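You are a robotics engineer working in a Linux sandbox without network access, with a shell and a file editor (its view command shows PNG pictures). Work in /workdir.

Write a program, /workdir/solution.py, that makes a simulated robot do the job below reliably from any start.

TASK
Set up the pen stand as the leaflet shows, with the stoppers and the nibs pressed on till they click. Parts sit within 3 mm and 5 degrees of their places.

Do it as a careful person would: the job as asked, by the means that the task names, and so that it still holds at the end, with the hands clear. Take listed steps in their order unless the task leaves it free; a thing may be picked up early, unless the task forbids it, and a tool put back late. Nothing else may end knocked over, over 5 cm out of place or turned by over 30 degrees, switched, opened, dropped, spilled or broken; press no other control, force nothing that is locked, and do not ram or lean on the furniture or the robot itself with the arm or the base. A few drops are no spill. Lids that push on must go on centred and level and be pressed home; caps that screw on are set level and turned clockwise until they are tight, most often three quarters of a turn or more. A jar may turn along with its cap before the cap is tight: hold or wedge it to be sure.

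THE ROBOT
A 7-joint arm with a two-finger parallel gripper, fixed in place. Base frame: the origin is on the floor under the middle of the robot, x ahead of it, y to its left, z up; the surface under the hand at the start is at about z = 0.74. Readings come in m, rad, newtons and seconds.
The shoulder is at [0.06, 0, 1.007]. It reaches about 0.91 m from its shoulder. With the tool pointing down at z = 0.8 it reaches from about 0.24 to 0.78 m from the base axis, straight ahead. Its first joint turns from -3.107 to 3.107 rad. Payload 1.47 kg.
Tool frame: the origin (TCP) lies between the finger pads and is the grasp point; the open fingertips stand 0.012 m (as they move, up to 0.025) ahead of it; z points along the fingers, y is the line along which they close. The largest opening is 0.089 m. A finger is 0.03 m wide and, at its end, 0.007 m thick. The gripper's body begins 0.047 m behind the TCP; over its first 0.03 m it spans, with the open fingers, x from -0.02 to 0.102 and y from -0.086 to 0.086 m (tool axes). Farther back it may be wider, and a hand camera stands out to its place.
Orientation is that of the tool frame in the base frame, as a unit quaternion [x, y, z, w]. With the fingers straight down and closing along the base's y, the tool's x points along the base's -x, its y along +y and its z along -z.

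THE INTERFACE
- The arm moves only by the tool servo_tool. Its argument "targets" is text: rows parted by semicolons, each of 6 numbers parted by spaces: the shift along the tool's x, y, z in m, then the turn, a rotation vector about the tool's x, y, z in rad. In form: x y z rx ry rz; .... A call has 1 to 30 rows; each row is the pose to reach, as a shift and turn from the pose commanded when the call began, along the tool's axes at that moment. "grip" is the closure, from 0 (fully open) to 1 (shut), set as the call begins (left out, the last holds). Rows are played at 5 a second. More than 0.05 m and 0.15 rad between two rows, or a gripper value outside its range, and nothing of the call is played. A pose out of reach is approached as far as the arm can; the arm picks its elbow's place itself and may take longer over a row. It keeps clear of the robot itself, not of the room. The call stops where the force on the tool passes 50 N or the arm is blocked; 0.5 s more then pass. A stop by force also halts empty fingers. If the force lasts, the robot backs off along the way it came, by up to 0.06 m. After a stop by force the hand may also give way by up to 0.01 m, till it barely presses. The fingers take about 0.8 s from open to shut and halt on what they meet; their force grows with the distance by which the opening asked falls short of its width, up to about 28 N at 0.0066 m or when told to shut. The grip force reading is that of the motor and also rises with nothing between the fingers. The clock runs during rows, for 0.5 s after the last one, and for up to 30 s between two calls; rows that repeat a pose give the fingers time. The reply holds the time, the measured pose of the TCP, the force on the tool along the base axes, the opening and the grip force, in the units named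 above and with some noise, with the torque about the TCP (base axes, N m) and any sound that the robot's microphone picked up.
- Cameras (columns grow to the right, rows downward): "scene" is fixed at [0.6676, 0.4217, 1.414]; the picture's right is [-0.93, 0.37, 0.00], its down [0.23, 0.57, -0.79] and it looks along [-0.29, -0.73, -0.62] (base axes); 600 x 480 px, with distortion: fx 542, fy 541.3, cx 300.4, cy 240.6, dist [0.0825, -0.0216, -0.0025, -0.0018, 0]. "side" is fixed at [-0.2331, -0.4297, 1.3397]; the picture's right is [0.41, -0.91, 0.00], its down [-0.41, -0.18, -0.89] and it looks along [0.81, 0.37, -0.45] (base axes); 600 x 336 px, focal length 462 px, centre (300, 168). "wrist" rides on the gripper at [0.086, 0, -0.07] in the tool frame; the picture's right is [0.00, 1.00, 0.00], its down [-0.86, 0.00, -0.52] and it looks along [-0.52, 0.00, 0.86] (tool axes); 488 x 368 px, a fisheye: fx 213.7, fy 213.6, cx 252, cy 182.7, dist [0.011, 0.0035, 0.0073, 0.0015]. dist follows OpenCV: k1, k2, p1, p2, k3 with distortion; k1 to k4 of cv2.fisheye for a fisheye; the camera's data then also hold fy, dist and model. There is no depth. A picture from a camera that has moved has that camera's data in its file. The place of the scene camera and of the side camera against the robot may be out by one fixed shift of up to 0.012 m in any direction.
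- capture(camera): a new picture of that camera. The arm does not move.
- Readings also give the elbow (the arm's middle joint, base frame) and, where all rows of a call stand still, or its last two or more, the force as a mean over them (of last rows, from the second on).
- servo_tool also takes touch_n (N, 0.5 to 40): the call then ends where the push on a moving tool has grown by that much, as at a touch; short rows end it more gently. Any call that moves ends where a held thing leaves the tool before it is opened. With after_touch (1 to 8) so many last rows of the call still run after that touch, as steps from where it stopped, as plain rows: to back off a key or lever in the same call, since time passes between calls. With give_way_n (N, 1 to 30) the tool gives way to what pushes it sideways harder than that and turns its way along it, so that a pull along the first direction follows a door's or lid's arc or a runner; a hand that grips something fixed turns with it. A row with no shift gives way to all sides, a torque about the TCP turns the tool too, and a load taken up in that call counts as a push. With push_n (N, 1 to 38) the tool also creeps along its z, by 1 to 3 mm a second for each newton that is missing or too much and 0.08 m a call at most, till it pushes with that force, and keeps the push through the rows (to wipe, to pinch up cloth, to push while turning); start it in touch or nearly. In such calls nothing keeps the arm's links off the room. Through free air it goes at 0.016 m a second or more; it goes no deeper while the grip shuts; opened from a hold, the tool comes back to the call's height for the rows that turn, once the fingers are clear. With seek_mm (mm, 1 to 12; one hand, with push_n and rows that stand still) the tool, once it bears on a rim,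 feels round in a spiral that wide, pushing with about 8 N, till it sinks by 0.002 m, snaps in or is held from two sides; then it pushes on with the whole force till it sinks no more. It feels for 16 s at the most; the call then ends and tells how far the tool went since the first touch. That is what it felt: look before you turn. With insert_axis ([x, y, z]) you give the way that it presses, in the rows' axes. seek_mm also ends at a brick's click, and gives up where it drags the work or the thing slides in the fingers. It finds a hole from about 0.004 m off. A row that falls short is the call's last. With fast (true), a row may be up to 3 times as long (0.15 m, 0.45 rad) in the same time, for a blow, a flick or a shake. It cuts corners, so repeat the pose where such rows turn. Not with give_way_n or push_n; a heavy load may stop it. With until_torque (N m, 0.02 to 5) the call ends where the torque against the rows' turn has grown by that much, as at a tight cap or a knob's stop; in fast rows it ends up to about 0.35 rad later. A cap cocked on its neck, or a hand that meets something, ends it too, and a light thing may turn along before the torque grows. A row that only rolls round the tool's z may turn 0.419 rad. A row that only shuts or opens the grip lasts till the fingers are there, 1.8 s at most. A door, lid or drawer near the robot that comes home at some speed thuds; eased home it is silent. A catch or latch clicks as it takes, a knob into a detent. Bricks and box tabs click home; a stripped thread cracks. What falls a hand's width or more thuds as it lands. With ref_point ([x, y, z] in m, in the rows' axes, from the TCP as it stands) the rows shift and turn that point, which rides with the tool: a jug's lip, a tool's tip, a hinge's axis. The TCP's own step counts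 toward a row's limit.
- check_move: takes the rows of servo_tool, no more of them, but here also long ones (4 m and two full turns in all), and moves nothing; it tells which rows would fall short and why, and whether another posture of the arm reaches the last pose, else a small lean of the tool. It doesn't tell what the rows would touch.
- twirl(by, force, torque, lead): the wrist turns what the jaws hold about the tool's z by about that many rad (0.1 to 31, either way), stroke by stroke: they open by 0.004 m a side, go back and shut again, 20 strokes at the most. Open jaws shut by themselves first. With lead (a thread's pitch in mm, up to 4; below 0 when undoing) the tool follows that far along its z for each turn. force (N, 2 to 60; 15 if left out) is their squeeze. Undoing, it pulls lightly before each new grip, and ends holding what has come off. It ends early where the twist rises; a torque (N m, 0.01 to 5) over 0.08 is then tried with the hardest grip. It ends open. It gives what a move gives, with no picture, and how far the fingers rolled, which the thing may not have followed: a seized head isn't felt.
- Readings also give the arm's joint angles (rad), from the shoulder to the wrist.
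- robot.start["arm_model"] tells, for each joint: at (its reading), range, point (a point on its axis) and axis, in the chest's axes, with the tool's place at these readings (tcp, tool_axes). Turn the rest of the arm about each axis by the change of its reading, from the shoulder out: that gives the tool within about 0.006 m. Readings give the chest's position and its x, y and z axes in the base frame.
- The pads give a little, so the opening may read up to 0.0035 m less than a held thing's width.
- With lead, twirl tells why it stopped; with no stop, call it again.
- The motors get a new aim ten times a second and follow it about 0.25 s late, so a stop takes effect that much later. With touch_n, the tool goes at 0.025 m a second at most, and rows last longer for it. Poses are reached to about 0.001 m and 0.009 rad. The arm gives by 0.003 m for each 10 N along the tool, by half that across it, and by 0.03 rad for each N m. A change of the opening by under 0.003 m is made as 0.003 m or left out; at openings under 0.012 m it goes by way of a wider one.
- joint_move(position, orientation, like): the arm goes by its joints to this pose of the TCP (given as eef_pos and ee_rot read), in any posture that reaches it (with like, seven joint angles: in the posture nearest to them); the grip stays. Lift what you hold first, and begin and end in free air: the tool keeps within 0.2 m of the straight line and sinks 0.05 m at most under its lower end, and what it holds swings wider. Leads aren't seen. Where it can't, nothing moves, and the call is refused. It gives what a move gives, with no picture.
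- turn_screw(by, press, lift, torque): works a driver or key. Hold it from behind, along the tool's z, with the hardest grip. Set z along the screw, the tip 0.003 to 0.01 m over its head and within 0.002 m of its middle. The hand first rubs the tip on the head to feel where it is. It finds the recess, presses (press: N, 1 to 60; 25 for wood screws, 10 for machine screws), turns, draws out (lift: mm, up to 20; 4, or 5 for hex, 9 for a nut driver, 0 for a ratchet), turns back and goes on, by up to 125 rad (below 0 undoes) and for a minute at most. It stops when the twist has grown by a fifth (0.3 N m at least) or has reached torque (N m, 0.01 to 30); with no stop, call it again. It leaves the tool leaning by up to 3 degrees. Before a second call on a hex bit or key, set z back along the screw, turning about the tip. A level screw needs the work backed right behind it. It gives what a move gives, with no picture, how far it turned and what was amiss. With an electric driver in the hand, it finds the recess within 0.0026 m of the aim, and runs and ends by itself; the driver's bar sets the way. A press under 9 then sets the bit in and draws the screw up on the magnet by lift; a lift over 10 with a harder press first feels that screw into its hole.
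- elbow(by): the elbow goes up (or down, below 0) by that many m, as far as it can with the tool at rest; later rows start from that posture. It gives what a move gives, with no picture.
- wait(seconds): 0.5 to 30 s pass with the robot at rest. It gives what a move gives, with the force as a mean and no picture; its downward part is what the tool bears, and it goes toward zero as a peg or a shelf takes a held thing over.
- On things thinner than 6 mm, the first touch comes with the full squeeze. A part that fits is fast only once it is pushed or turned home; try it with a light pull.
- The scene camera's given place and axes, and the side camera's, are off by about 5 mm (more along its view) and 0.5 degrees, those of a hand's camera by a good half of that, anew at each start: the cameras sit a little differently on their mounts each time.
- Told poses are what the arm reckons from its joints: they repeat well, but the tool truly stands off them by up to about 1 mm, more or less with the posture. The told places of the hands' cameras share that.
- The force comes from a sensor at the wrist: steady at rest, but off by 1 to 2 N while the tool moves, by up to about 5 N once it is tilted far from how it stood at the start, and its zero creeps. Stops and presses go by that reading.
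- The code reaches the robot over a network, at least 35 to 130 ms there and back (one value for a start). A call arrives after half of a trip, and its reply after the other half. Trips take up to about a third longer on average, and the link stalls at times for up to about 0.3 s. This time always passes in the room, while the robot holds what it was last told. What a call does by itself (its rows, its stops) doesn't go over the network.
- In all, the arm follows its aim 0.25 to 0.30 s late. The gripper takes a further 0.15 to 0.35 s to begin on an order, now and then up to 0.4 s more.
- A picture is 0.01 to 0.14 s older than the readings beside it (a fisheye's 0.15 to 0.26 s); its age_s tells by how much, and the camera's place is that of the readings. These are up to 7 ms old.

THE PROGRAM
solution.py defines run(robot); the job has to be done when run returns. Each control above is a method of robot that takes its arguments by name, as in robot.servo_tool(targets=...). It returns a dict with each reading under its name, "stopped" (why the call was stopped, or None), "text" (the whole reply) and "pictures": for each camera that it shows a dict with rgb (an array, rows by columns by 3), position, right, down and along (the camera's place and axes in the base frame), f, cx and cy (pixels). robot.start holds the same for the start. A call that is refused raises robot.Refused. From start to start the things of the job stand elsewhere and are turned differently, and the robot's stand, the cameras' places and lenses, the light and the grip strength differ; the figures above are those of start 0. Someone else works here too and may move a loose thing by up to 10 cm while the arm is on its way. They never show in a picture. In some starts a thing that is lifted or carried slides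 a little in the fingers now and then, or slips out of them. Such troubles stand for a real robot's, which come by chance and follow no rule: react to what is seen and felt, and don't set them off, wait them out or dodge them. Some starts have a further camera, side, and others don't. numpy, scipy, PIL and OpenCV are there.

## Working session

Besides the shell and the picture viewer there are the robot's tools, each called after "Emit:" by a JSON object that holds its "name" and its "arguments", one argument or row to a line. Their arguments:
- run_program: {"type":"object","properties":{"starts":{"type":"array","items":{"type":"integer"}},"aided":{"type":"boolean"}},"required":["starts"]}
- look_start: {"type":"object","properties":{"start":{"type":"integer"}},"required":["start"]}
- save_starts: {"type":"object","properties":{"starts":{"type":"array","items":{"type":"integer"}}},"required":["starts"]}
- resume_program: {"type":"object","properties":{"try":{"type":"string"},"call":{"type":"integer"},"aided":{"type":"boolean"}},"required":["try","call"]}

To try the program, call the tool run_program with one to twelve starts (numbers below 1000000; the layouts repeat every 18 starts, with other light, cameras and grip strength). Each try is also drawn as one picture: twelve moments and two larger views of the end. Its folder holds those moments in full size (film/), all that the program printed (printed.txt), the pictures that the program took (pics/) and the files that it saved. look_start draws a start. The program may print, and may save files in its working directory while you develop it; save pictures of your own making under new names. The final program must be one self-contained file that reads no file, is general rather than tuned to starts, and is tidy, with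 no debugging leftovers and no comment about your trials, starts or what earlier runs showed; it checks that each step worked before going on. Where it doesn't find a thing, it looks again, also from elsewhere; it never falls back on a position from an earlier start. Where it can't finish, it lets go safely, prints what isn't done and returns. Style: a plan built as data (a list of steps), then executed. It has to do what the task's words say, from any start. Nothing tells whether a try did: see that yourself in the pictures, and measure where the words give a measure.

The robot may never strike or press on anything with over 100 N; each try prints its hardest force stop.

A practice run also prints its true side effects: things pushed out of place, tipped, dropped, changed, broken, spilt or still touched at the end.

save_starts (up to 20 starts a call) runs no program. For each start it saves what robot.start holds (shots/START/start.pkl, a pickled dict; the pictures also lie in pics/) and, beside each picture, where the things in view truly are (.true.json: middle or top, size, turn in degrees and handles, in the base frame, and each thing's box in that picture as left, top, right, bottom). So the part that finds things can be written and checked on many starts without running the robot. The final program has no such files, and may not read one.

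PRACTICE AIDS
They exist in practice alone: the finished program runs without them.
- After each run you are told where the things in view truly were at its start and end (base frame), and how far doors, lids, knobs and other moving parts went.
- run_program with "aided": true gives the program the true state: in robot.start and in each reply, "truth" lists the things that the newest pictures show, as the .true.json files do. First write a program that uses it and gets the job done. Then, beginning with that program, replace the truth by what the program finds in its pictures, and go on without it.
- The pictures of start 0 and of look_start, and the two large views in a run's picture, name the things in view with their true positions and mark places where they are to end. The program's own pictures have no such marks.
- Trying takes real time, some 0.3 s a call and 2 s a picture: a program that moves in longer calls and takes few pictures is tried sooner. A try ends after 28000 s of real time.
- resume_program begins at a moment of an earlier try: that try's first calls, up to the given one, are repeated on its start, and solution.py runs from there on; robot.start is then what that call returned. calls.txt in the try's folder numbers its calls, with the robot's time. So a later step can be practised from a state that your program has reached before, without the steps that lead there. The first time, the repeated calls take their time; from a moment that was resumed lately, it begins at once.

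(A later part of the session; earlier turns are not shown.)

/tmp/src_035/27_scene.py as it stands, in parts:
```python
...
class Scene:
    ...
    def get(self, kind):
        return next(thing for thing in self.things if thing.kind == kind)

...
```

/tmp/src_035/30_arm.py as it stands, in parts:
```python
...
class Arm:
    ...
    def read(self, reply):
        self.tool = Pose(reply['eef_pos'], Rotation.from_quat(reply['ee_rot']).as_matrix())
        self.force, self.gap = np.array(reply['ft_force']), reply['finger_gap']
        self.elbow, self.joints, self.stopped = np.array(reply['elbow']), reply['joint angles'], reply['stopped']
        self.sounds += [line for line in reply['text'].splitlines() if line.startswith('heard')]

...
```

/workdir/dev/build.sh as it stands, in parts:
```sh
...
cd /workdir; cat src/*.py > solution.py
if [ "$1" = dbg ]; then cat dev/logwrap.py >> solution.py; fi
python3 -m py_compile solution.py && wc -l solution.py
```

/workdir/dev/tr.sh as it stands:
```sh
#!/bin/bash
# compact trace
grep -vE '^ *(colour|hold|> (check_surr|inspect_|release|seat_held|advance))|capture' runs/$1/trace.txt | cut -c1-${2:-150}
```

View /tmp/p.png

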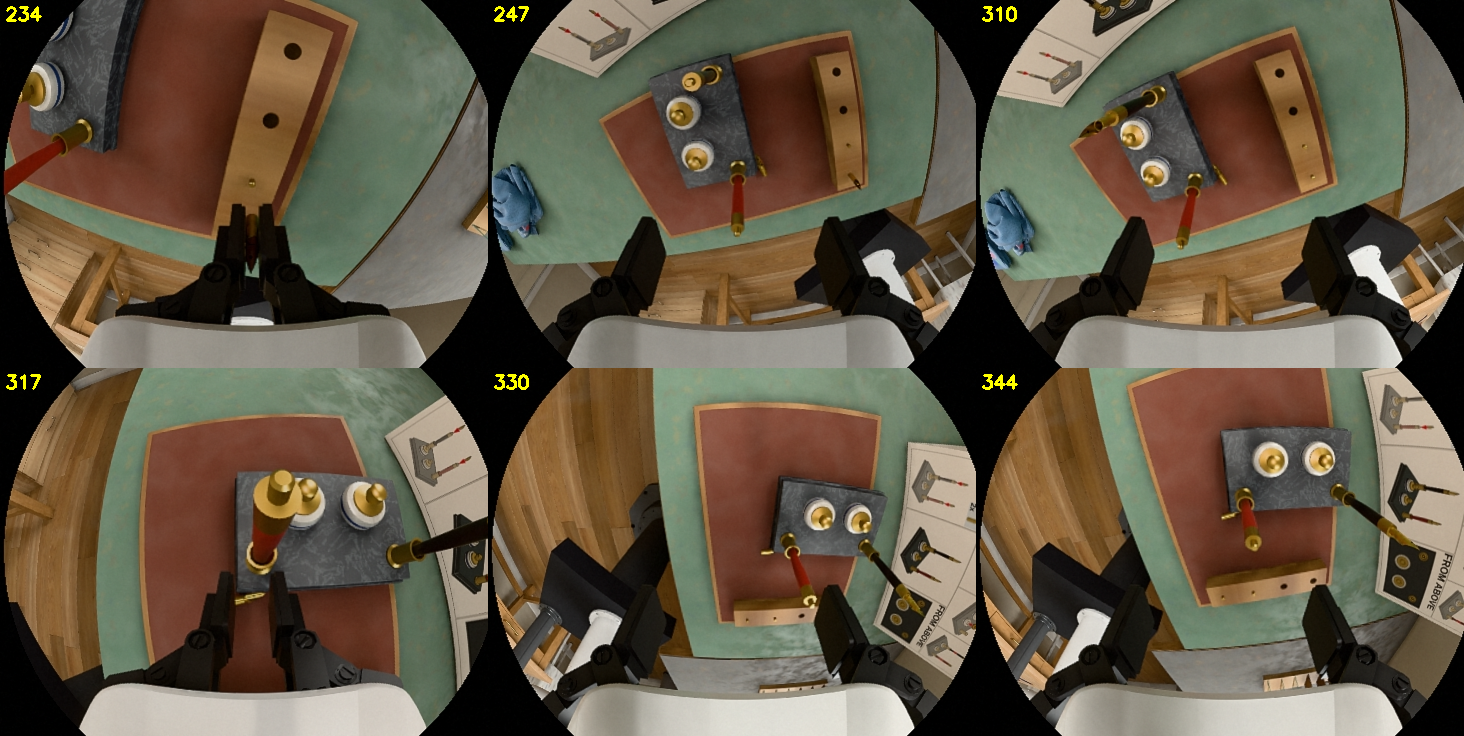

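```bash
cd /workdir && cat src/25_find.py | sed -n 8,42p; sed -n 60,190p src/25_find.py
```

```text
              'nib': (0, 90)}
# How a part that falls on a hole or a peg may lodge there: its tilt, and how far its foot is ahead and raised (mm).
LODGINGS = {'inkwell': ((14, -1, 5), (28, -3, 9.5)), 'stopper': ((0, 4, 7), (0, 9, 7), (18, -2, 5), (38, -8, 9)),
            'black holder': ((2, 0, 0), (4, 0, 0)), 'red holder': ((2, 0, 0), (4, 0, 0)),
            'nib': ((9, 0, 0.5), (18, 0, 1))}
TELLTALE = {'inkwell': WHITE, 'stopper': BRASS, 'black holder': BLACK, 'red holder': RED, 'nib': BRASS}
# The contrasts with what lies behind it at which a part begins to show and at which it shows plainly.
CONTRASTS = {'inkwell': (0, 0.35), 'stopper': (0, 0.35), 'black holder': (-0.3, 0.1), 'red holder': (-0.1, 0.2),
             'nib': (0, 0.2)}
WORKSPACE = np.array([(0.22, -0.42), (1.0, 0.66)])
SURE = 0.34
# How well a thing's colours suit its pixels, how much better than what lies behind it,
# how much these pixels stand out from those round them, and how many they are.
Colours = namedtuple('Colours', 'suits contrast novelty pixels')
HALF_TURN = Pose(R=turn(np.pi * Z))
# How far from where it is expected an edge is looked for in each round of a fit, in pixels.
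LONG_REACHES, SHORT_REACHES = (5, 3, 2, 1.5), (3, 2, 1.5, 1.5)
FLAT = ([0.01, 0.01, 1e-5, 1e-4, 1e-4, 0.1], np.eye(3))
NEARLY_FLAT = ([0.01, 0.01, 3e-4, 2e-3, 2e-3, 0.1], np.eye(3))
COCKED = ([3 * MM, 3 * MM, 1 * MM, 0.02, 0.02, 1e-4], np.eye(3))
NUDGES = [Pose(side * way * far, turn(yaw * DEG * Z)) for far, yaw in ((10 * MM, 0), (15 * MM, 3), (15 * MM, -3))
          for way in (X, Y) for side in (-1, 1)]


def floor_at(points, things):
    """The height of the flat top under each point."""
    height = np.full(points.shape[:-1], TABLE_Z)
    for thing in things:
        if thing.kind in ('board', 'base', 'block'):
            box, local = thing.solids[thing.kind == 'base'], thing.pose.local(points)
            over = (np.abs(local[..., :2]) < box.high[:2]).all(-1)
            height = np.where(over, np.maximum(height, thing.pose.p[2] + box.high[2]), height)
    return height


    return [3 * MM, 3 * MM, height, 1e-3, tip, 0.1], np.stack([np.cross(across, Z), across, Z], 1)


def seat_leeway(part):
    """A pen holder has play in its socket, and a nib rides on it."""
    shift, lean = {'nib': (1, 0.02), 'black holder': (0.5, 0.02), 'red holder': (0.5, 0.02)}.get(part.kind, (1, 2e-3))
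    return [shift * MM, shift * MM, 2e-4, lean, lean, 0.05 if part.kind == 'nib' else 1e-4], np.eye(3)


def nudges_of(part):
    """Small moves, in its own frame, from which to fit a part anew."""
    if part.standing:
        return [Pose(way * 2.5 * MM) for way in ring_of(4)]
    middle, up = part.pose.local(part.middle), Z @ part.pose.R
    across = unit(np.cross(up, Z))
    if 'holder' in part.kind:
        return [Pose((along * Z + aside * across) * MM) for along in (0, -3, 3) for aside in (0, -2.5, 2.5)][1:]
    if part.kind == 'nib':
        shifts, turns = (0, -4, 4), [turn(swing * DEG * up) @ spin for swing in (0, 180) for spin in SPINS[::18]]
    else:
        shifts, turns = (0, -2.5, 2.5, -5, 5), [turn(tip * DEG * across) for tip in (0, -14, 14)]
    return [Pose(middle + along * MM * Z, R) @ Pose(-middle) for along in shifts for R in turns][1:]


def search_face(views, kind, places, height):
    """The best of the places (x, y, yaw) for a thing that shows a large face of one stuff."""
    box = MODELS[kind][kind in ('board', 'base')]
    span = box.high - box.low
    shares = grid(np.linspace(0, 1, 6), np.linspace(0, 1, 6))
    rim = shares[(np.abs(shares - 0.5) == 0.5).any(1)]
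    across = [0, 2] if kind == 'leaflet' else [0, 1]
    probes = np.tile(box.high, (len(shares) + len(rim), 1))
    probes[:, across] = box.low[across] + np.vstack([8 * MM + shares * (span[across] - 16 * MM),
                                                     -10 * MM + rim * (span[across] + 20 * MM)])
    probes = box.frame(probes) + height * Z
    weights = np.r_[np.full(len(shares), 1 / len(shares)), np.full(len(rim), -1 / len(rim))]
    grounds = [stuff for stuff in (GREEN, LEATHER) if stuff != box.stuff]
    maps = [(view.matches[..., box.stuff] - view.matches[..., grounds].max(-1)) * view.clear for view in views]

    def merit(places):
        c, s = np.cos(places[:, 2:]), np.sin(places[:, 2:])
        points = np.stack([places[:, :1] + c * probes[:, 0] - s * probes[:, 1],
                           places[:, 1:2] + s * probes[:, 0] + c * probes[:, 1], 0 * c + probes[:, 2]], -1)
        return sum(image[view.cells(points)] for view, image in zip(views, maps)) @ weights / len(views)

    merits = merit(places)
    places = np.array([places[np.argmax(merits - 9 * (places[:, 2] != yaw))] for yaw in np.unique(places[:, 2])])
    for step, keep in ((10 * MM, 12), (5 * MM, 4), (2.5 * MM, 2)):
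        best = places[np.argsort(-merit(places))[:keep]]
        places = (best[:, None] + grid(*[np.arange(-2, 3)] * 3) * (step, step, 6 * step)).reshape(-1, 3)
    merits = merit(places)
    x, y, yaw = places[merits.argmax()]
    return Thing(kind, Pose((x, y, height), turn(yaw * Z))) if merits.max() > 0.25 else None


def refit(thing, views, others, sigma, nudges, reaches=LONG_REACHES, enough=0.8, margin=0.03):
    """Fit the thing from its pose and from nudged ones, and keep the best. Returns the share of edges found."""
    start, best, first = thing.pose, (-1, thing.pose), -1
    for nudge in (Pose(), *nudges):
        thing.pose = start @ nudge
        share = fit(views, [thing], [sigma], [t for t in others if t is not thing], reaches)[0]
        if share > max(best[0], first + margin):
            best = share, thing.pose
        first = share if first < 0 else first
        if share > enough:
            break
    share, thing.pose = best
    return share


class Patch:
    """The pixels round a ball in one view, with how much better each stuff suits them than what lies behind."""

    def __init__(self, view, middle, radius, others, across=36):
        self.view, self.eye = view, view.pose.p
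        reach = view.focal[0] * 1.15 * radius / max(norm(middle - self.eye), 1.5 * radius)
        self.step = max(1, int(2 * reach / across))
        offsets = np.arange(-int(reach / self.step) - 1, int(reach / self.step) + 2) * self.step
        self.width = len(offsets)
        pixels = np.round(view.project(middle)).astype(int) + grid(offsets, offsets)
        self.rays = view.rays(pixels)
        self.depth, behind = cast([*others, view.hand], self.eye, self.rays)
        columns, rows = np.clip(pixels, 0, view.size - 1).T
        self.open = view.inside(pixels, 2)
        self.rgb, self.matches = view.rgb[rows, columns].reshape(self.width, -1, 3), view.matches[rows, columns]
        before = np.where(behind == PAPER, 0.85, self.matches[np.arange(len(pixels)), behind])
        self.gains = (self.matches - before[:, None]) * self.open[:, None]

    def cover(self, thing):
        """The pixels that the thing would fill, and with what."""
        depth, stuff = cast([thing], self.eye, self.rays)
        k = np.flatnonzero((stuff != GREEN) & (depth < self.depth + 1 * MM) & self.open)
        return k, stuff[k]

    def novelty(self, k):
        """For these pixels: how much they differ from their surroundings, from 0 to 1."""
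        mask = np.isin(np.arange(self.width ** 2), k).reshape(self.width, -1).astype(np.uint8)
        mask = cv2.dilate(mask, np.ones((3, 3)), iterations=1 + (self.step == 1))
        filled = cv2.inpaint(self.rgb.astype(np.uint8), mask, 2, cv2.INPAINT_TELEA).astype(np.float32)
        return np.clip(norm((tones(filled) - tones(self.rgb)) / (0.1, 0.2, 0.3)).ravel()[k] - 0.5, 0, 1)

    def slid(self, thing, shifts):
        """The gain in pixels for the thing moved by each of the shifts."""
        k, stuff = self.cover(thing)
        moves = self.view.project(thing.middle + shifts) - self.view.project(thing.middle)
        moves = np.round(moves / self.step).astype(int)
        i, j = (np.clip(a + b[:, None], 0, self.width - 1) for a, b in zip(np.divmod(k, self.width), moves.T))
        return self.gains[i * self.width + j, stuff].sum(1) * self.step ** 2


def colour_check(thing, views, others):
    """What the pixels that the thing would fill say about it."""
    total, count = np.zeros(3), 0
    for view in views:
        if view.inside(view.project(thing.middle), -20):
            patch = Patch(view, thing.middle, 1.1 * thing.radius, [t for t in others if t is not thing], 60)
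            k, stuff = patch.cover(thing)
            total += np.sum([patch.matches[k, stuff], patch.gains[k, stuff], patch.novelty(k)], 1) * patch.step ** 2
            count += len(k) * patch.step ** 2
    return Colours(*total / max(count, 1), count)


def table_top(views):
    """The outline of the table's top, as far as it shows."""
    points = grid(*(np.arange(a - 0.1, b + 0.1, 0.01) for a, b in WORKSPACE.T), [TABLE_Z])
    seen = np.array([view.clear[view.cells(points)] for view in views])
    votes = np.array([view.matches[..., GREEN][view.cells(points)] > 0.9 for view in views])
    green = ((votes & seen).sum(0) > 0.6 * seen.sum(0)).reshape(len(np.unique(points[:, 0])), -1)
    green = cv2.morphologyEx(green.astype(np.uint8), cv2.MORPH_OPEN, np.ones((3, 3)))
    return cv2.convexHull(points[green.ravel() > 0, :2].astype(np.float32))
```

```bash
cd /workdir && sed -n 198,424p src/25_find.py; sed -n 298,360p src/10_shapes.py
```

```text
def peaks(points, level, apart, count):
    """The points of the highest levels, each some way from the others."""
    order, found = np.argsort(-level)[:np.sum(level > 0.03)], []
    while len(order) and len(found) < count:
        found.append(points[order[0]])
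        order = order[norm(points[order] - found[-1]) > apart]
    return np.reshape(found, (-1, 3))


def spots(views, kind, things, table, count):
    """Places where the pictures show a part's colour and the known things don't account for it."""
    radius = MODELS[kind][0].high[0]
    cell = min(radius / 2, 4 * MM)
    board = next(t for t in things if t.kind == 'board')
    axes = [np.arange(max(a, c - 0.4), min(b, c + 0.4), cell) for (a, b), c in zip(WORKSPACE.T, board.pose.p)]
    points = grid(*axes, [TABLE_Z])
    points[:, 2] = floor_at(points, things) + 0.85 * radius
    possible = within(table, points) > 0
    weights = np.where(np.abs((np.abs(board.pose.local(points)) - board.solids[0].high)[:, :2].max(1)) < 7 * MM, 0.3, 1)
    for leaflet in (t for t in things if t.kind == 'leaflet'):
        possible &= (np.abs(leaflet.pose.local(points)[:, :2] - (0, 0.2)) > (0.22, 0.2)).any(1)
    gain, seen = np.zeros(len(points)), np.zeros(len(points))
    for view in views:
        cells = view.cells(points)
        matches, clear = view.matches[cells], view.clear[cells]
        k = np.flatnonzero(possible & clear & (matches[:, TELLTALE[kind]] > 0.5))
        lines = points[k] - view.pose.p
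        depth, behind = cast(things, view.pose.p, unit(lines))
        known = np.where(behind == PAPER, 0.9, np.maximum(matches[k, behind], matches[k, WOOD]))
        gain[k] += np.maximum(matches[k, TELLTALE[kind]] - known, 0) * (depth > norm(lines))
        seen += clear
    level = (weights * gain / (seen + 0.5)).reshape(len(axes[0]), -1)
    return peaks(points, gaussian_filter(level, max(radius / 2, 4 * MM) / cell).ravel(), 25 * MM, count)


def apartness(part, others):
    """1 for a part that lies clear of the fixtures, down to 0 for one that would be sunk in one of them."""
    skin = part.pose(part.solids[0].skin(3 * MM))
    sunk = np.any([t.distance(skin) < -2 * MM for t in others if t.kind in ('board', 'base', 'block')], 0)
    return np.clip(1.2 - 6 * sunk.mean(), 0, 1)


def nearest_views(views, point):
    showing = [view for view in views if view.clear[view.cells(point)]]
    return sorted(showing, key=lambda view: norm(view.pose.p - point))[:4]


def part_guesses(views, kind, things, table, count):
    """For each spot, the poses at rest that suit the pictures best; things may be added between the spots."""
    shifts, radius = grid(*[np.linspace(-10, 10, 11) * MM] * 2, [0]), Thing(kind, Pose()).radius + 10 * MM
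    for spot in spots(views, kind, things, table, count):
        patches = [Patch(view, spot, radius, things, 48) for view in nearest_views(views, spot)]
        rivals = []
        for floor in np.unique(floor_at(spot + ring_of(8) * 15 * MM, things)):
            borne = (floor_at((spot + shifts)[:, None] + ring_of(4) * 3 * MM, things) == floor).any(1)
            for tilt in (90,) if kind == 'nib' else REST_TILTS[kind]:
                guesses = []
                for bearing in np.arange(0, 360, 15 if tilt % 180 else 360):
                    part = resting(kind, spot, tilt * DEG, bearing * DEG, floor)
                    gains = borne * sum(patch.slid(part, shifts) for patch in patches)
                    guesses.append((gains.max(), Thing(kind, part.pose.shifted(shifts[gains.argmax()]))))
                guesses.sort(key=lambda guess: -guess[0])
                rivals += guesses[:1] + [g for g in guesses if angle(g[1].pose.axis, guesses[0][1].pose.axis) > 0.8][:1]
        rivals.sort(key=lambda rival: -rival[0])
        yield [part for gain, part in rivals[:8] if gain >= 0.6 * rivals[0][0]] or [rivals[0][1]]


def backdrop(view, things, table):
    """For each pixel, the depth and the stuff of what is known there; off the table the depth is 0."""
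    pixels = np.stack(np.meshgrid(*(np.arange(0.5, n, 2) for n in view.size)), -1)
    rays = view.rays(pixels).reshape(-1, 3)
    depth, behind = cast(things, view.pose.p, rays)
    depth[within(table, view.pose.p + depth[:, None] * rays) < 0] = 0
    return [image.reshape(pixels.shape[:2]).repeat(2, 0).repeat(2, 1)[:view.size[1], :view.size[0]]
            for image in (depth, behind)]


def standing_nibs(views, things, table, count):
    """Nibs that stand anywhere, each with how sure that is.

    Upright, a nib mirrors what it stands on, and shows only by being yellower than that.
    """
    cell, board = 2 * MM, next(t for t in things if t.kind == 'board')
    axes = [c + np.arange(-0.33, 0.33, cell) for c in board.pose.p[:2]]
    feet = grid(*axes, [TABLE_Z])
    feet[:, 2] = floor_at(feet, things)
    points = feet + np.outer((4, 13, 22, 31), MM * Z)[:, None]
    votes, seen = np.zeros((2, *points.shape[:2]))
    for view in views:
        depth, behind = backdrop(view, things, table)
        cells, yellow = view.cells(points), cv2.dilate(np.uint8(np.isin(behind, (BRASS, DARK_WOOD))), np.ones((4, 4)))
        shown = view.clear[cells] & (depth[cells] > norm(points - view.pose.p))
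        shown = shown * np.where(yellow[cells], 0.25, 1)
        votes += view.glints[cells] * shown * (yellow[cells] == 0)
        seen += shown
    level = gaussian_filter((np.sqrt(votes / (seen + 0.7)).mean(0) ** 2).reshape(len(axes[0]), -1), 0.7).ravel()
    for foot in peaks(feet, level * (level > 0.35), 12 * MM, count):
        nib = Thing('nib', Pose(foot))
        near = nearest_views(views, nib.middle)
        refit(nib, near, things, leeway(nib), [Pose(R=R) for R in SPINS[4::4]], SHORT_REACHES, enough=1, margin=0)
        yield confirm(nib, near, things) * np.interp(level[norm(feet - foot).argmin()], (0.2, 0.55), (0, 1.15)), nib


def rod_guesses(views, kind, things, table, count):
    """Poses for a pen holder that lies or leans anywhere.

    They are lines through the places where the pictures agree on the colours of its shaft and its ferrule.
    """
    cell, board = 4 * MM, next(t for t in things if t.kind == 'board')
    axes = [*(c + np.arange(-0.36, 0.36, cell) for c in board.pose.p[:2]), TABLE_Z + np.arange(4 * MM, 0.165, cell)]
    points, shape = grid(*axes).astype(np.float32), tuple(map(len, axes))
    votes, seen = np.zeros((2, len(points))), np.zeros(len(points))
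    for view in views:
        depth, behind = backdrop(view, things, table)
        known = np.take_along_axis(view.matches, behind[..., None], -1)
        gains = view.matches - np.where(behind[..., None] == PAPER, 0.85, known)
        cells = view.cells(points)
        shown = view.clear[cells] & (depth[cells] > norm(points - view.pose.p))
        votes += [cv2.morphologyEx(gains[..., stuff].clip(0), cv2.MORPH_CLOSE, np.ones((4, 4)))[cells] * shown
                  for stuff in (TELLTALE[kind], BRASS)]
        seen += shown
    levels = [gaussian_filter(level, 0.7) - gaussian_filter(level, (3, 3, 0))
              for level in (votes * (seen > 2) / (seen + 1.5)).reshape(2, *shape)]
    shafts, ferrules = (peaks(points, level.ravel(), 5 * MM, most) for level, most in zip(levels, (300, 60)))
    lines = (ferrules[:, None] - shafts).reshape(-1, 3)
    apt = np.abs(norm(lines) - 0.07) < 0.04
    ways, starts = unit(lines[apt]), ferrules.repeat(len(shafts), 0)[apt]
    steps = np.arange(-32, 7) * cell
    where = np.moveaxis((starts[:, None] + steps[:, None] * ways[:, None] - points[0]) / cell, -1, 0)
    shaft, ferrule = (map_coordinates(level, where, order=1).cumsum(1) for level in levels)
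    merits = (shaft[:, 26:-5] - shaft[:, :-31]).clip(0) * (0.2 + ferrule[:, 31:] - ferrule[:, 26:-5])
    feet, merits = starts + (steps[merits.argmax(1), None] + cell / 2) * ways, merits.max(1)
    merits[np.minimum(feet, feet + 0.125 * ways)[:, 2] < TABLE_Z] = 0
    for _ in range(count):
        if len(merits) and merits.max() > 0.1:
            k = merits.argmax()
            merits[(norm(feet - feet[k]) < 25 * MM) & (ways @ ways[k] > 0.95)] = 0
            rod = Thing(kind, Pose(feet[k], turn(between(Z, ways[k]))))
            nudges, sigma = [Pose(2.5 * MM * way) for way in ring_of(4)], ([3 * MM] * 3 + [0.05] * 3, np.eye(3))
            refit(rod, nearest_views(views, rod.middle), things, sigma, nudges, SHORT_REACHES)
            yield [sunk(rod, things)]


def sunk(rod, things):
    """The pen holder as it comes to rest on the flat tops, where that is about as it is seen."""
    heights, radii = np.arange(0, 121, 2) * MM, rod.solids[0].rz[1:7]
    poses = [Pose(rod.middle, turn(tip * DEG * unit(np.cross(Z, rod.pose.axis)))) @ rod.pose.shifted(-rod.middle)
             for tip in np.arange(-7, 7.1, 0.25)]
    spines = np.array([pose(heights[:, None] * Z) for pose in poses])
    undersides = spines[..., 2] - np.sin(rod.pose.tilt) * np.interp(heights, *radii.T[::-1])
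    lifts = (floor_at(spines, things) - undersides).max(1)
    k = lifts.argmin()
    return Thing(rod.kind, poses[k].shifted(lifts[k] * Z)) if 0 < k < len(poses) - 1 and abs(lifts[k]) < 4 * MM else rod


def make_out(rivals, views, others):
    """How sure it is that one of these guesses at a part is right, and that part, fitted to the pictures."""
    views = nearest_views(views, rivals[0].middle)
    if len(views) < 2:
        return 0, None
    part = likeliest(rivals, views, others)

    def plainness():
        colours = colour_check(part, views, others)
        shows = np.interp(colours.contrast, CONTRASTS[part.kind], (0, 1))
        return apartness(part, others) * np.sqrt(colours.suits) * shows

    return (confirm(part, views, others) * plainness(), part) if plainness() > 0.1 else (0, None)


def sightings(views, kind, things, table, count):
    """Loose parts of a kind that the pictures may show, each with how sure that is."""
    if kind == 'nib':
        yield from standing_nibs(views, things, table, count)
    for rivals in (rod_guesses if 'holder' in kind else part_guesses)(views, kind, things, table, count):
        yield make_out(rivals, views, things)


def likeliest(rivals, views, others):
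    """Fit rival guesses at one part; returns the one that accounts for most in the pictures."""
    def merit(part):
        edges = fit(views, [part], [leeway(part)], others, SHORT_REACHES)[0]
        colours = colour_check(part, views, others)
        return colours.contrast * colours.pixels * edges * apartness(part, others)

    return max(rivals, key=merit)


def confirm(part, views, others, seated=False):
    """Fit a part where it is expected; returns how sure it is that the part is there, from 0 to 1."""
    others = [thing for thing in others if thing is not part]
    facings = [Pose(R=R) for R in SPINS[9::9] if part.kind == 'nib']
    sigma, nudges = (seat_leeway(part), facings) if seated else (leeway(part), nudges_of(part))
    if part.kind == 'nib' and not part.standing:
        part.pose, nudges = likeliest([Thing('nib', part.pose @ n) for n in (Pose(), *nudges)], views, others).pose, ()
    edges = refit(part, views, others, sigma, nudges, SHORT_REACHES)
    colours = colour_check(part, views, others)
    return edges * np.sqrt(colours.suits) * colours.novelty * np.clip(1 + seated * colours.contrast, 0, 1)


def confirm_lodged(part, views, others, seated=False):
    """Like confirm(), for a part in a hole or on a peg; one that has fallen there may be cocked."""
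    others, place = [thing for thing in others if thing is not part], part.pose
    sure = confirm(part, views, others, seated)
    if sure > 0.55 or sure < 0.1 and colour_check(part, views, others).contrast < 0.1:
        return sure
    rival = Thing(part.kind, place)
    leans = [Pose((ahead * way + raised * Z) * MM, turn(tilt * DEG * np.cross(Z, way)))
             for tilt, ahead, raised in LODGINGS[part.kind] for way in ring_of(10)]
    refit(rival, nearest_views(views, part.middle), others, COCKED, leans, SHORT_REACHES)
    rival_sure = confirm(rival, views, others)
    if rival_sure < sure + 0.08 or norm((rival.middle - place.p)[:2]) > 14 * MM:
        return sure
    part.pose = rival.pose
    return rival_sure


def follow_slide(part, view, others, pads, swings):
    """Fit a held part, which may have slid down between the pads or swung about them; says if it shows well enough."""
    down, pivot, hinge = -Z @ part.pose.R, part.pose.local(pads.p), pads.R[:, 1] @ part.pose.R
    moves = [*grid((2.5, 5, 7.5, 10), [0]), *grid((0, 3, -3), (4, -4, 8, -8, 12, -12, 16, -16) * swings)]
    nudges = [Pose(pivot + by * MM * down, turn(tip * DEG * hinge)) @ Pose(-pivot) for by, tip in moves]
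    across = unit(np.cross(pads.R[:, 1], Z))
    aside, swing, margin = (1.5 * MM, 0.03, 0.2) if swings else (0.25 * MM, 0.002, 0.15)
    sigma = [aside, 0.25 * MM, 1 * MM, 0.002, swing, 0.002], np.stack([across, np.cross(Z, across), Z], 1)
    return refit(part, [view], others, sigma, nudges, SHORT_REACHES, 0.9 - margin, margin) > 0.4
# -------------------------------------------------------------------- models

# The shapes of the things, in mm, each in its own frame.
WELLS = [(-30, -16), (30, -16)]
SOCKETS = [(-64, 30), (64, 30)]
RACK = {'nib': [(0, -75, 30), (0, -25, 30)], 'black holder': [(0, 25, 6)], 'red holder': [(0, 75, 6)]}
WELL_FLOOR, SLATE_TOP, BLOCK_TOP = 10, 24, 30
SOCKET = [(0, 24, BRASS, 0), (10.9, 24, BRASS, 1), (10.9, 25.8, BRASS, 0), (8.1, 28, BRASS, 0), (8.1, 53, BRASS, 0),
          (9.7, 57, BRASS, 0), (9.7, 58, BRASS, 1), (7.7, 58, BRASS, 1), (5.2, 50, BRASS, 0), (5.2, 26, BRASS, 0),
          (0, 26, BRASS, 0)]
LEAFLET_LEAN = 30 * DEG


def holder(stuff):
    return [Lathe([(0, 0, stuff, 0), (4.4, 0, stuff, 1), (4.4, 30, stuff, 0), (5.6, 80, stuff, 0),
                   (5.3, 104.2, BRASS, 0), (6, 104.3, BRASS, 1), (6, 120.6, BRASS, 1), (2.7, 120.6, BRASS, 0),
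                   (2.7, 128.4, BRASS, 1), (2, 129, BRASS, 0), (0, 129, BRASS, 0)])]


MODELS = {
    'board': [Box((-193.9, -128.9, 0), (193.9, 128.9, 9.9), WOOD, sharp='top'),
              Box((-186.9, -121.9, 0), (186.9, 121.9, 10), LEATHER, sharp='top')],
    'base': [Box((-85, -55, 0), (85, 55, 6), GREY, sharp=''),
             Box((-82, -52, 0), (82, 52, SLATE_TOP), SLATE, [(x, y, 17.4, WELL_FLOOR) for x, y in WELLS], sharp='top')]
            + [Lathe(SOCKET, Pose((x * MM, y * MM, 0))) for x, y in SOCKETS],
    'block': [Box((-22.1, -98, 0), (22.1, 98, BLOCK_TOP), WOOD)],
    'leaflet': [Box((-212, 0, 0), (212, 3, 306), PAPER, frame=Pose(R=turn(-LEAFLET_LEAN * X)), sharp='top sides foot')],
    'inkwell': [Lathe([(0, 0, WHITE, 0), (15.7, 0, WHITE, 0), (16.9, 1.2, WHITE, 1), (16.9, 15, WHITE, 0),
                       (21, 17.4, WHITE, 1), (21, 21.7, WHITE, 1), (21, 25.5, WHITE, 1), (20.9, 28, WHITE, 0),
                       (20, 32.2, WHITE, 1), (18, 33, WHITE, 0), (10.3, 33, WHITE, 0), (9.6, 32.8, GREY, 1),
                       (9.6, 5, GREY, 0), (0, 5, GREY, 0)])],
    'stopper': [Lathe([(0, 0, WOOD, 0), (9, 0, WOOD, 1), (9.8, 1.2, WOOD, 0), (9.8, 7, BRASS, 0), (14.6, 7, BRASS, 1),
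                       (14.6, 10.2, BRASS, 1), (4.8, 12, BRASS, 0), (4.8, 15, BRASS, 0), (7.4, 17.2, BRASS, 1),
                       (7.4, 26.4, BRASS, 1), (4, 27.8, BRASS, 0), (0, 28, BRASS, 0)])],
    'black holder': holder(BLACK),
    'red holder': holder(RED),
    'nib': [NibTube()],
}

FULL_GAP = 0.0889
PAD = 16


def tip_of(gap):
    """How far the fingertips stand ahead of the TCP; they swing on an arc."""
    return np.sqrt(0.055 ** 2 - (0.0355 - (FULL_GAP - gap) / 2) ** 2) - 0.030


def fingers(gap, grow=0):
    """The boxes of both fingers and their links, in the tool frame."""
    y, z = gap / 2 / MM, tip_of(gap) / MM
    boxes = []
    for low, high in (((-PAD, y, z - 45), (PAD, y + 7, z)), ((-9, y + 7, z - 45), (9, y + 13.5, z - 9)),
                      ((-PAD, y, z - 62), (PAD, y + 20, z - 40)), ((-9, y, z - 95), (9, y + 42, z - 55))):
        for side in (0, np.pi):
            boxes.append(Box(np.array(low) - grow, np.array(high) + grow, HAND, frame=Pose(R=turn(side * Z)), sharp=''))
    return boxes


PALM = [Box((-23, -52, -110), (23, 52, -47), HAND, sharp=''), Box((-36, -50, -190), (36, 50, -110), HAND, sharp='')]
FITTINGS = [Box((-56, -19, -120), (-23, 19, -82), HAND, sharp=''),
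            Box((-14, -13, -26), (14, 13, 0), HAND, frame=Pose((0.086, 0, -0.074), turn(-31 * DEG * Y)), sharp=''),
            Box((-60, -7, -22), (-14, 7, -10), HAND, frame=Pose((0.086, 0, -0.074), turn(-31 * DEG * Y)), sharp='')]
```

Emit:
{"name": "resume_program", "arguments": {
  "try": "035_start287",
  "call": 231,
  "aided": true
}}

```text
start 287: the program crashed; ended at 353 s after 0 calls; force stops 0; side effects: none; picture: runs/037_start287/film.png
truly, at the start (base frame, m): slate stand base middle [0.69, 0.273, 0.778], turned 180.0 degrees; china inkwell middle [0.446, 0.321, 0.761], turned 75.0 degrees; black pen holder middle [0.655, 0.098, 0.82], turned 94.0 degrees; china inkwell middle [0.68, 0.387, 0.766], turned 94.0 degrees; red pen holder middle [0.705, 0.101, 0.82], turned 94.0 degrees; brass stopper middle [0.699, 0.176, 0.764], turned 66.0 degrees; gilt nib middle [0.555, 0.091, 0.799], turned -86.0 degrees; brass stopper middle [0.559, 0.296, 0.764], turned 2.0 degrees; gilt nib middle [0.605, 0.094, 0.799], turned -86.0 degrees; nib block middle [0.63, 0.096, 0.768], turned -86.0 degrees; brown desk board middle [0.615, 0.24, 0.745], turned -86.0 degrees
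truly, at the end (base frame, m): slate stand base middle [0.691, 0.272, 0.778], turned 180.0 degrees; china inkwell middle [0.66, 0.288, 0.776], turned 157.0 degrees; black pen holder middle [0.756, 0.242, 0.836], turned 104.0 degrees; china inkwell middle [0.721, 0.288, 0.775], turned 88.0 degrees; red pen holder middle [0.627, 0.242, 0.839], turned 109.0 degrees; brass stopper middle [0.721, 0.288, 0.798], turned 71.0 degrees; gilt nib middle [0.573, 0.15, 0.754], turned -40.0 degrees; brass stopper middle [0.661, 0.288, 0.8], turned -2.0 degrees; gilt nib middle [0.757, 0.242, 0.911], turned 180.0 degrees; nib block middle [0.63, 0.096, 0.768], turned -86.0 degrees; brown desk board middle [0.615, 0.24, 0.745], turned -86.0 degrees
Traceback (most recent call last):
  File "solution.py", line 2054, in run
    _ST['rng'] = np.random.default_rng(int(robot.start['pictures']['wrist']['rgb'].sum())); _ST['drops'] = list(DROPS); _ST['seat'] = list(SEAT_DROPS); _ST['lift'] = list(LIFT_DROPS); _log(_os.getcwd())
                                           ~~~~~~~~~~~~~~~~~~~~~~~^^^^^^^^^
KeyError: 'wrist'
```

```bash
cd /workdir && python3 - <<'EOF'
s=open('dev/logwrap.py').read()
s=s.replace("np.random.default_rng(int(robot.start['pictures']['wrist']['rgb'].sum()))","np.random.default_rng(int(robot.start['pictures']['wrist']['rgb'].sum()) if 'wrist' in robot.start.get('pictures', {}) else 1)")
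open('dev/logwrap.py','w').write(s)
EOF
dev/build.sh dbg; sed -n 205,250p src/10_shapes.py
```

```text
2062 solution.py

    def outline(self, eye):
        lines = list(self.lines)
        reach, bearing = np.hypot(eye[0], eye[1]) + 1e-9, heading(eye)
        for a, b in zip(self.rz[:-1], self.rz[1:]):
            dr, dz = b - a
            if dz < 1.9 * MM:
                continue
            cosine = (a[0] + dr * (eye[2] - a[1]) / dz) / reach
            if abs(cosine) < 0.97:
                count = max(2, int(dz / (1.6 * MM)))
                rz = a + (b - a) * ((np.arange(count) + 0.5) / count)[:, None]
                for side in (-1, 1):
                    phi = bearing + side * np.arccos(cosine)
                    out = np.array([np.cos(phi), np.sin(phi), 0])
                    lines.append((rz[:, :1] * out + rz[:, 1:] * Z, np.tile(unit(dr * out + dz * Z), (count, 1))))
        return lines

    def skin(self, spacing):
        rz = np.vstack([np.linspace(a, b, int(norm(b - a) / spacing) + 1, endpoint=False)
                        for a, b in zip(self.rz[:-1], self.rz[1:])])
        return np.vstack([ring_of(1 + int(2 * np.pi * r / spacing)) * r + z * Z for r, z in rz])


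class NibTube(Lathe):
    """A tube whose upper part is cut away to a point on its -y side."""
    RADIUS, SHOULDER, LENGTH = 3.8 * MM, 20 * MM, 38 * MM

    def __init__(self):
        r, top = self.RADIUS / MM, self.LENGTH / MM
        super().__init__([(0, 0, BRASS, 0), (r, 0, BRASS, 1), (r, top, BRASS, 0), (0, top, BRASS, 0)])
        z = np.linspace(self.SHOULDER + 0.2 * MM, self.LENGTH - 0.3 * MM, 18)
        for side in (-1, 1):
            points = np.stack([side * np.sqrt(self.RADIUS ** 2 - self.cut(z) ** 2), self.cut(z), z], 1)
            self.lines.append((points, unit(np.gradient(points, axis=0))))

    def cut(self, z):
        return self.RADIUS * (2 * ((self.LENGTH - np.clip(z, 0, self.LENGTH)) / (self.LENGTH - self.SHOULDER)) ** 2 - 1)

    def distance(self, points):
        return np.maximum(super().distance(points), 0.8 * (points[..., 1] - self.cut(points[..., 2])))

    def outline(self, eye):
        return [(p[self.distance(p) < 0.3 * MM], t[self.distance(p) < 0.3 * MM]) for p, t in super().outline(eye)]
```

Emit:
{"name": "resume_program", "arguments": {
  "try": "035_start287",
  "call": 231,
  "aided": true
}}

```text
start 287: the program ran to its end; ended at 2094 s after 668 calls; force stops 0; side effects: none; picture: runs/038_start287/film.png
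truly, at the start (base frame, m): slate stand base middle [0.69, 0.273, 0.778], turned 180.0 degrees; china inkwell middle [0.446, 0.321, 0.761], turned 75.0 degrees; black pen holder middle [0.655, 0.098, 0.82], turned 94.0 degrees; china inkwell middle [0.68, 0.387, 0.766], turned 94.0 degrees; red pen holder middle [0.705, 0.101, 0.82], turned 94.0 degrees; brass stopper middle [0.699, 0.176, 0.764], turned 66.0 degrees; gilt nib middle [0.555, 0.091, 0.799], turned -86.0 degrees; brass stopper middle [0.559, 0.296, 0.764], turned 2.0 degrees; gilt nib middle [0.605, 0.094, 0.799], turned -86.0 degrees; nib block middle [0.63, 0.096, 0.768], turned -86.0 degrees; brown desk board middle [0.615, 0.24, 0.745], turned -86.0 degrees
truly, at the end (base frame, m): slate stand base middle [0.69, 0.293, 0.778], turned -169.0 degrees; china inkwell middle [0.657, 0.303, 0.776], turned 174.0 degrees; black pen holder middle [0.76, 0.276, 0.836], turned 142.0 degrees; china inkwell middle [0.716, 0.314, 0.775], turned -100.0 degrees; red pen holder middle [0.634, 0.251, 0.839], turned 96.0 degrees; brass stopper middle [0.717, 0.314, 0.798], turned -109.0 degrees; gilt nib middle [0.524, 0.194, 0.754], turned 65.0 degrees; brass stopper middle [0.658, 0.303, 0.8], turned 15.0 degrees; gilt nib middle [0.761, 0.276, 0.911], turned -142.0 degrees; nib block middle [0.63, 0.096, 0.768], turned -86.0 degrees; brown desk board middle [0.615, 0.24, 0.745], turned -86.0 degrees
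Looking again: the arm stopped: stopped in row 2: the arm was blocked; the commanded pose is now the measured one
Looking again: the stopper did not stay as it was put down
Looking again: no stopper is in sight
Looking again: the arm stopped: stopped in row 2: the arm was blocked; the commanded pose is now the measured one
Looking again: the arm stopped: it fell short of its aim
While backing off: the arm stopped: it fell short of its aim
Looking again: the stopper did not stay as it was put down
Looking again: no stopper is in sight
Looking again: the arm stopped: stopped in row 2: the arm was blocked; the commanded pose is now the measured one
Looking again: the stopper did not stay as it was put down
Looking again: the right nib is not seen in its place
Looking again: the red holder is not where it was
Looking again: the right nib is not seen in its place
Looking again: the red holder is not where it was
Looking again: the red holder is not where it was
Not done: left stopper, right nib
```

```bash
cd /workdir && dev/tr.sh 038_start287 170 | sed -n 8,95p | grep -v "^ *confirm 0.[012]"
```

```text
 #10 t372 r17  (610.8 297.0 965.4) lean0 j(-0.5 0.3 1.3 2.2) F(-0.2 -0.5 -0.5) gap88.8 gf0  
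 #11 t372 relbow by=0.2 (610.6 297.6 964.8) lean0 j(-0.3 0.1 1.3 2.3) F(-0.2 -0.4 -0.4) gap88.8 gf0  
 confirm 0.52 e0.69 inkwell@(720.9 287.9 775.6) t0.2 h180 [err(-0.1 -0.1 0.6) t1 y88]
 confirm 0.51 e0.69 inkwell@(721.2 287.9 774.7) t0.4 h180 [err(0.2 -0.1 -0.3) t1 y88]
 confirm 0.56 e0.71 inkwell@(660.9 288.1 775.9) t0.2 h180 [err(0.9 0.1 -0.1) t1 y157]
 confirm 0.77 e0.79 stopper@(721.0 287.7 799.0) t0.2 h180 [err(0.0 -0.3 1.0) t1 y71]
 confirm 0.79 e0.81 stopper@(661.2 288.2 799.4) t0.2 h180 [err(0.2 0.2 -0.6) t1 y-2]
 confirm 0.77 e0.81 black holder@(756.0 242.0 837.5) t1.0 h180 [err(-0.0 0.0 1.5) t1 y104]
 confirm 0.69 e0.75 red holder@(627.7 242.2 838.0) t1.1 h180 [err(0.7 0.2 -1.0) t1 y109]
 confirm 0.68 e0.74 nib@(756.9 242.1 912.5) t0.1 h180 [err(-0.1 0.1 1.5) t1 y180]
 confirm 0.30 e0.47 nib@(625.5 244.8 916.0) t8.3 h180 [err(-131.5 2.8 5.0) t1 y180]
 confirm 0.39 e0.58 nib@(572.2 151.2 768.9) t0.0 h179 [err(-0.8 1.2 14.9) t90 y-40]
 mount (-1.8 -0.2 -2.1) (-0.43 0.39 -0.09) placed ['base', 'left inkwell', 'right inkwell', 'left stopper', 'right stopper', 'black holder', 'red holder', 'left nib'] com
 board@(615.3 239.8 745.0) t0.0 h94
 base@(690.8 272.3 752.3) t0.2 h180
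 block@(630.3 95.4 765.0) t0.0 h94 [err(0.3 -0.6 -3.0) t0 y-86]
 leaflet@(909.9 352.4 871.8) t0.0 h-86
 inkwell@(720.9 287.9 775.6) t0.2 h180 [err(-0.1 -0.1 0.6) t1 y88]
 inkwell@(660.9 288.1 775.9) t0.2 h180 [err(0.9 0.1 -0.1) t1 y157]
 stopper@(721.0 287.7 799.0) t0.2 h180 [err(0.0 -0.3 1.0) t1 y71]
 stopper@(661.2 288.2 799.4) t0.2 h180 [err(0.2 0.2 -0.6) t1 y-2]
 black holder@(756.0 242.0 837.5) t1.0 h180 [err(-0.0 0.0 1.5) t1 y104]
 red holder@(627.7 242.2 838.0) t1.1 h180 [err(0.7 0.2 -1.0) t1 y109]
 nib@(756.9 242.1 912.5) t0.1 h180 [err(-0.1 0.1 1.5) t1 y180]
 nib@(572.2 151.2 768.9) t0.0 h179 [err(-0.8 1.2 14.9) t90 y-40]
 > take stopper@(721.0 287.7 799.0) t0.2 h180 [err(0.0 -0.3 1.0) t1 y71] T(cost 0.9 pick (717.2 287.7 825.4)t168 place (717.2 287.7 825.4)t168 goal (721.0 287.7 785.0)t0 
  #13 t393 r1 grip=0.699 (610.7 297.4 964.7) lean0 j(-0.3 0.1 1.3 2.3) F(-0.2 -0.5 -0.4) gap27.3 gf0  
  #14 t399 r26  (717.1 287.0 870.4) lean12 j(0.0 -0.1 1.0 0.5) F(-0.4 -0.4 -0.5) gap27.3 gf0  
  refit 0.76 moved(0.4 0.0 -0.0) stopper@(721.4 287.7 799.0) t0.2 h180 [err(0.4 -0.3 1.0) t1 y71]
  confirm 0.75 
  #16 t401 r3  (717.3 287.5 850.0) lean12 j(0.0 -0.1 0.9 0.5) F(-0.4 -0.6 -0.5) gap27.3 gf0  
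  #17 t402 r6 touch_n=4 (717.5 287.6 826.2) lean12 j(0.0 -0.1 0.9 0.5) F(0.0 -0.4 -0.5) gap27.3 gf0  
  #18 t404 r1 grip=1 (717.5 287.6 826.2) lean12 j(0.0 -0.1 0.9 0.5) F(0.1 -0.8 -0.6) gap14.7 gf28  
  = True
 > press left stopper cpu46
  #19 t405 r2  (717.8 288.0 826.1) lean12 j(0.0 -0.1 0.9 0.5) F(-1.0 -1.0 2.9) gap14.7 gf28  
  #20 t406 r2  (718.0 287.8 825.9) lean12 j(0.0 -0.1 0.9 0.5) F(-1.0 -1.2 4.7) gap14.7 gf28  
  #21 t407 r2  (717.9 288.3 825.9) lean12 j(0.0 -0.1 0.9 0.5) F(-0.4 -0.9 6.3) gap14.7 gf28  
  #22 t408 r2  (718.1 288.3 825.8) lean12 j(0.0 -0.1 0.9 0.5) F(-1.6 -0.9 8.6) gap14.7 gf28  
  #23 t409 r2  (718.1 288.1 825.8) lean12 j(0.0 -0.1 0.9 0.5) F(-1.4 0.0 10.2) gap14.7 gf28  
  #24 t410 r2  (718.2 288.1 825.8) lean12 j(0.0 -0.1 0.9 0.5) F(-0.5 0.7 12.0) gap14.7 gf28  
  #25 t410 r2  (718.1 287.9 825.7) lean12 j(0.0 -0.1 0.9 0.5) F(0.0 0.4 13.6) gap14.7 gf28  
  #26 t411 r2  (718.1 287.7 825.6) lean12 j(0.0 -0.1 0.9 0.5) F(0.7 0.6 15.5) gap14.7 gf28  
  #27 t412 r2  (718.1 287.8 825.5) lean12 j(0.0 -0.1 0.9 0.5) F(0.9 0.8 16.4) gap14.7 gf28  
  #28 t413 r2  (717.9 287.7 825.0) lean12 j(0.0 -0.1 0.9 0.5) F(1.1 0.7 17.8) gap14.7 gf28  
  #29 t414 r2  (717.9 287.4 823.9) lean12 j(0.0 -0.1 0.9 0.5) F(0.5 0.5 18.8) gap14.4 gf28  
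  #30 t415 r2  (717.4 287.7 822.1) lean12 j(0.0 -0.1 0.9 0.5) F(2.1 0.1 18.7) gap14.4 gf28  
  #31 t416 r2  (717.6 287.6 822.0) lean12 j(0.0 -0.1 0.9 0.5) F(-1.2 -0.5 21.9) gap14.4 gf28  
  #32 t417 r2  (717.6 287.7 822.0) lean12 j(0.0 -0.1 0.9 0.5) F(-0.6 -0.2 23.4) gap14.4 gf28  
  #33 t418 r2  (717.8 287.8 822.0) lean12 j(0.0 -0.1 0.9 0.5) F(-2.0 -0.9 25.9) gap14.4 gf28  
  #34 t419 r2  (717.8 287.8 821.9) lean12 j(0.0 -0.1 0.9 0.5) F(-1.5 -0.8 27.5) gap14.4 gf28  
  #35 t420 r2  (718.3 287.8 822.0) lean12 j(0.0 -0.1 0.9 0.5) F(-3.0 -1.2 29.9) gap14.4 gf28  
  #36 t421 r2  (718.3 288.0 822.0) lean12 j(0.0 -0.1 0.9 0.5) F(-1.7 -0.8 30.5) gap14.4 gf28  
  #37 t422 r2  (718.4 288.1 822.3) lean12 j(0.0 -0.1 0.9 0.5) F(-2.9 -2.0 2.6) gap14.4 gf28 stopped in row 2: the arm was blocked; the commanded pose is now the m 
  !  the arm stopped: stopped in row 2: the arm was blocked; the commanded pose is now the measured one
 !  the arm stopped: stopped in row 2: the arm was blocked; the commanded pose is now the measured one
> recover  cpu65
 #38 t424 r6  (718.7 288.0 865.7) lean12 j(0.0 -0.1 1.0 0.5) F(-0.1 -0.7 -1.3) gap14.4 gf28  
> survey 1 cpu67
 #39 t431 r30  (629.9 208.9 965.5) lean2 j(0.4 -0.2 1.2 -1.7) F(0.1 -0.8 -1.4) gap14.4 gf28  
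 #40 t433 r8  (606.0 187.7 964.8) lean0 j(0.5 -0.2 1.2 -2.3) F(-0.1 -0.5 -1.4) gap14.4 gf28  
 #42 t437 r17  (606.2 308.1 964.8) lean0 j(0.3 -0.2 1.3 -0.7) F(0.0 -0.8 -1.4) gap14.4 gf28  
 #44 t441 r17  (606.5 187.3 965.3) lean0 j(0.0 0.0 1.2 0.8) F(0.1 -0.8 -1.3) gap14.4 gf27  
 #46 t445 r17  (606.7 308.4 965.3) lean0 j(-0.2 0.1 1.3 2.4) F(-0.1 -0.6 -1.2) gap14.4 gf28  
 confirm 0.55 e0.69 inkwell@(660.9 288.2 776.0) t0.3 h180 [err(-0.1 0.2 -0.0) t1 y157]
 confirm 0.55 e0.69 inkwell@(660.8 288.2 776.1) t0.6 h180 [err(-0.2 0.2 0.1) t1 y157]
 confirm 0.81 e0.83 stopper@(661.1 288.3 799.5) t0.3 h180 [err(0.1 0.3 -0.5) t1 y-2]
 confirm 0.77 e0.81 black holder@(755.8 242.2 837.5) t0.9 h180 [err(-0.2 0.2 1.5) t1 y104]
 confirm 0.68 e0.73 red holder@(627.7 242.3 838.2) t0.9 h180 [err(-0.3 0.3 -0.8) t1 y109]
 confirm 0.75 e0.81 nib@(757.0 242.6 912.6) t0.7 h180 [err(-0.0 0.6 1.6) t1 y180]
```

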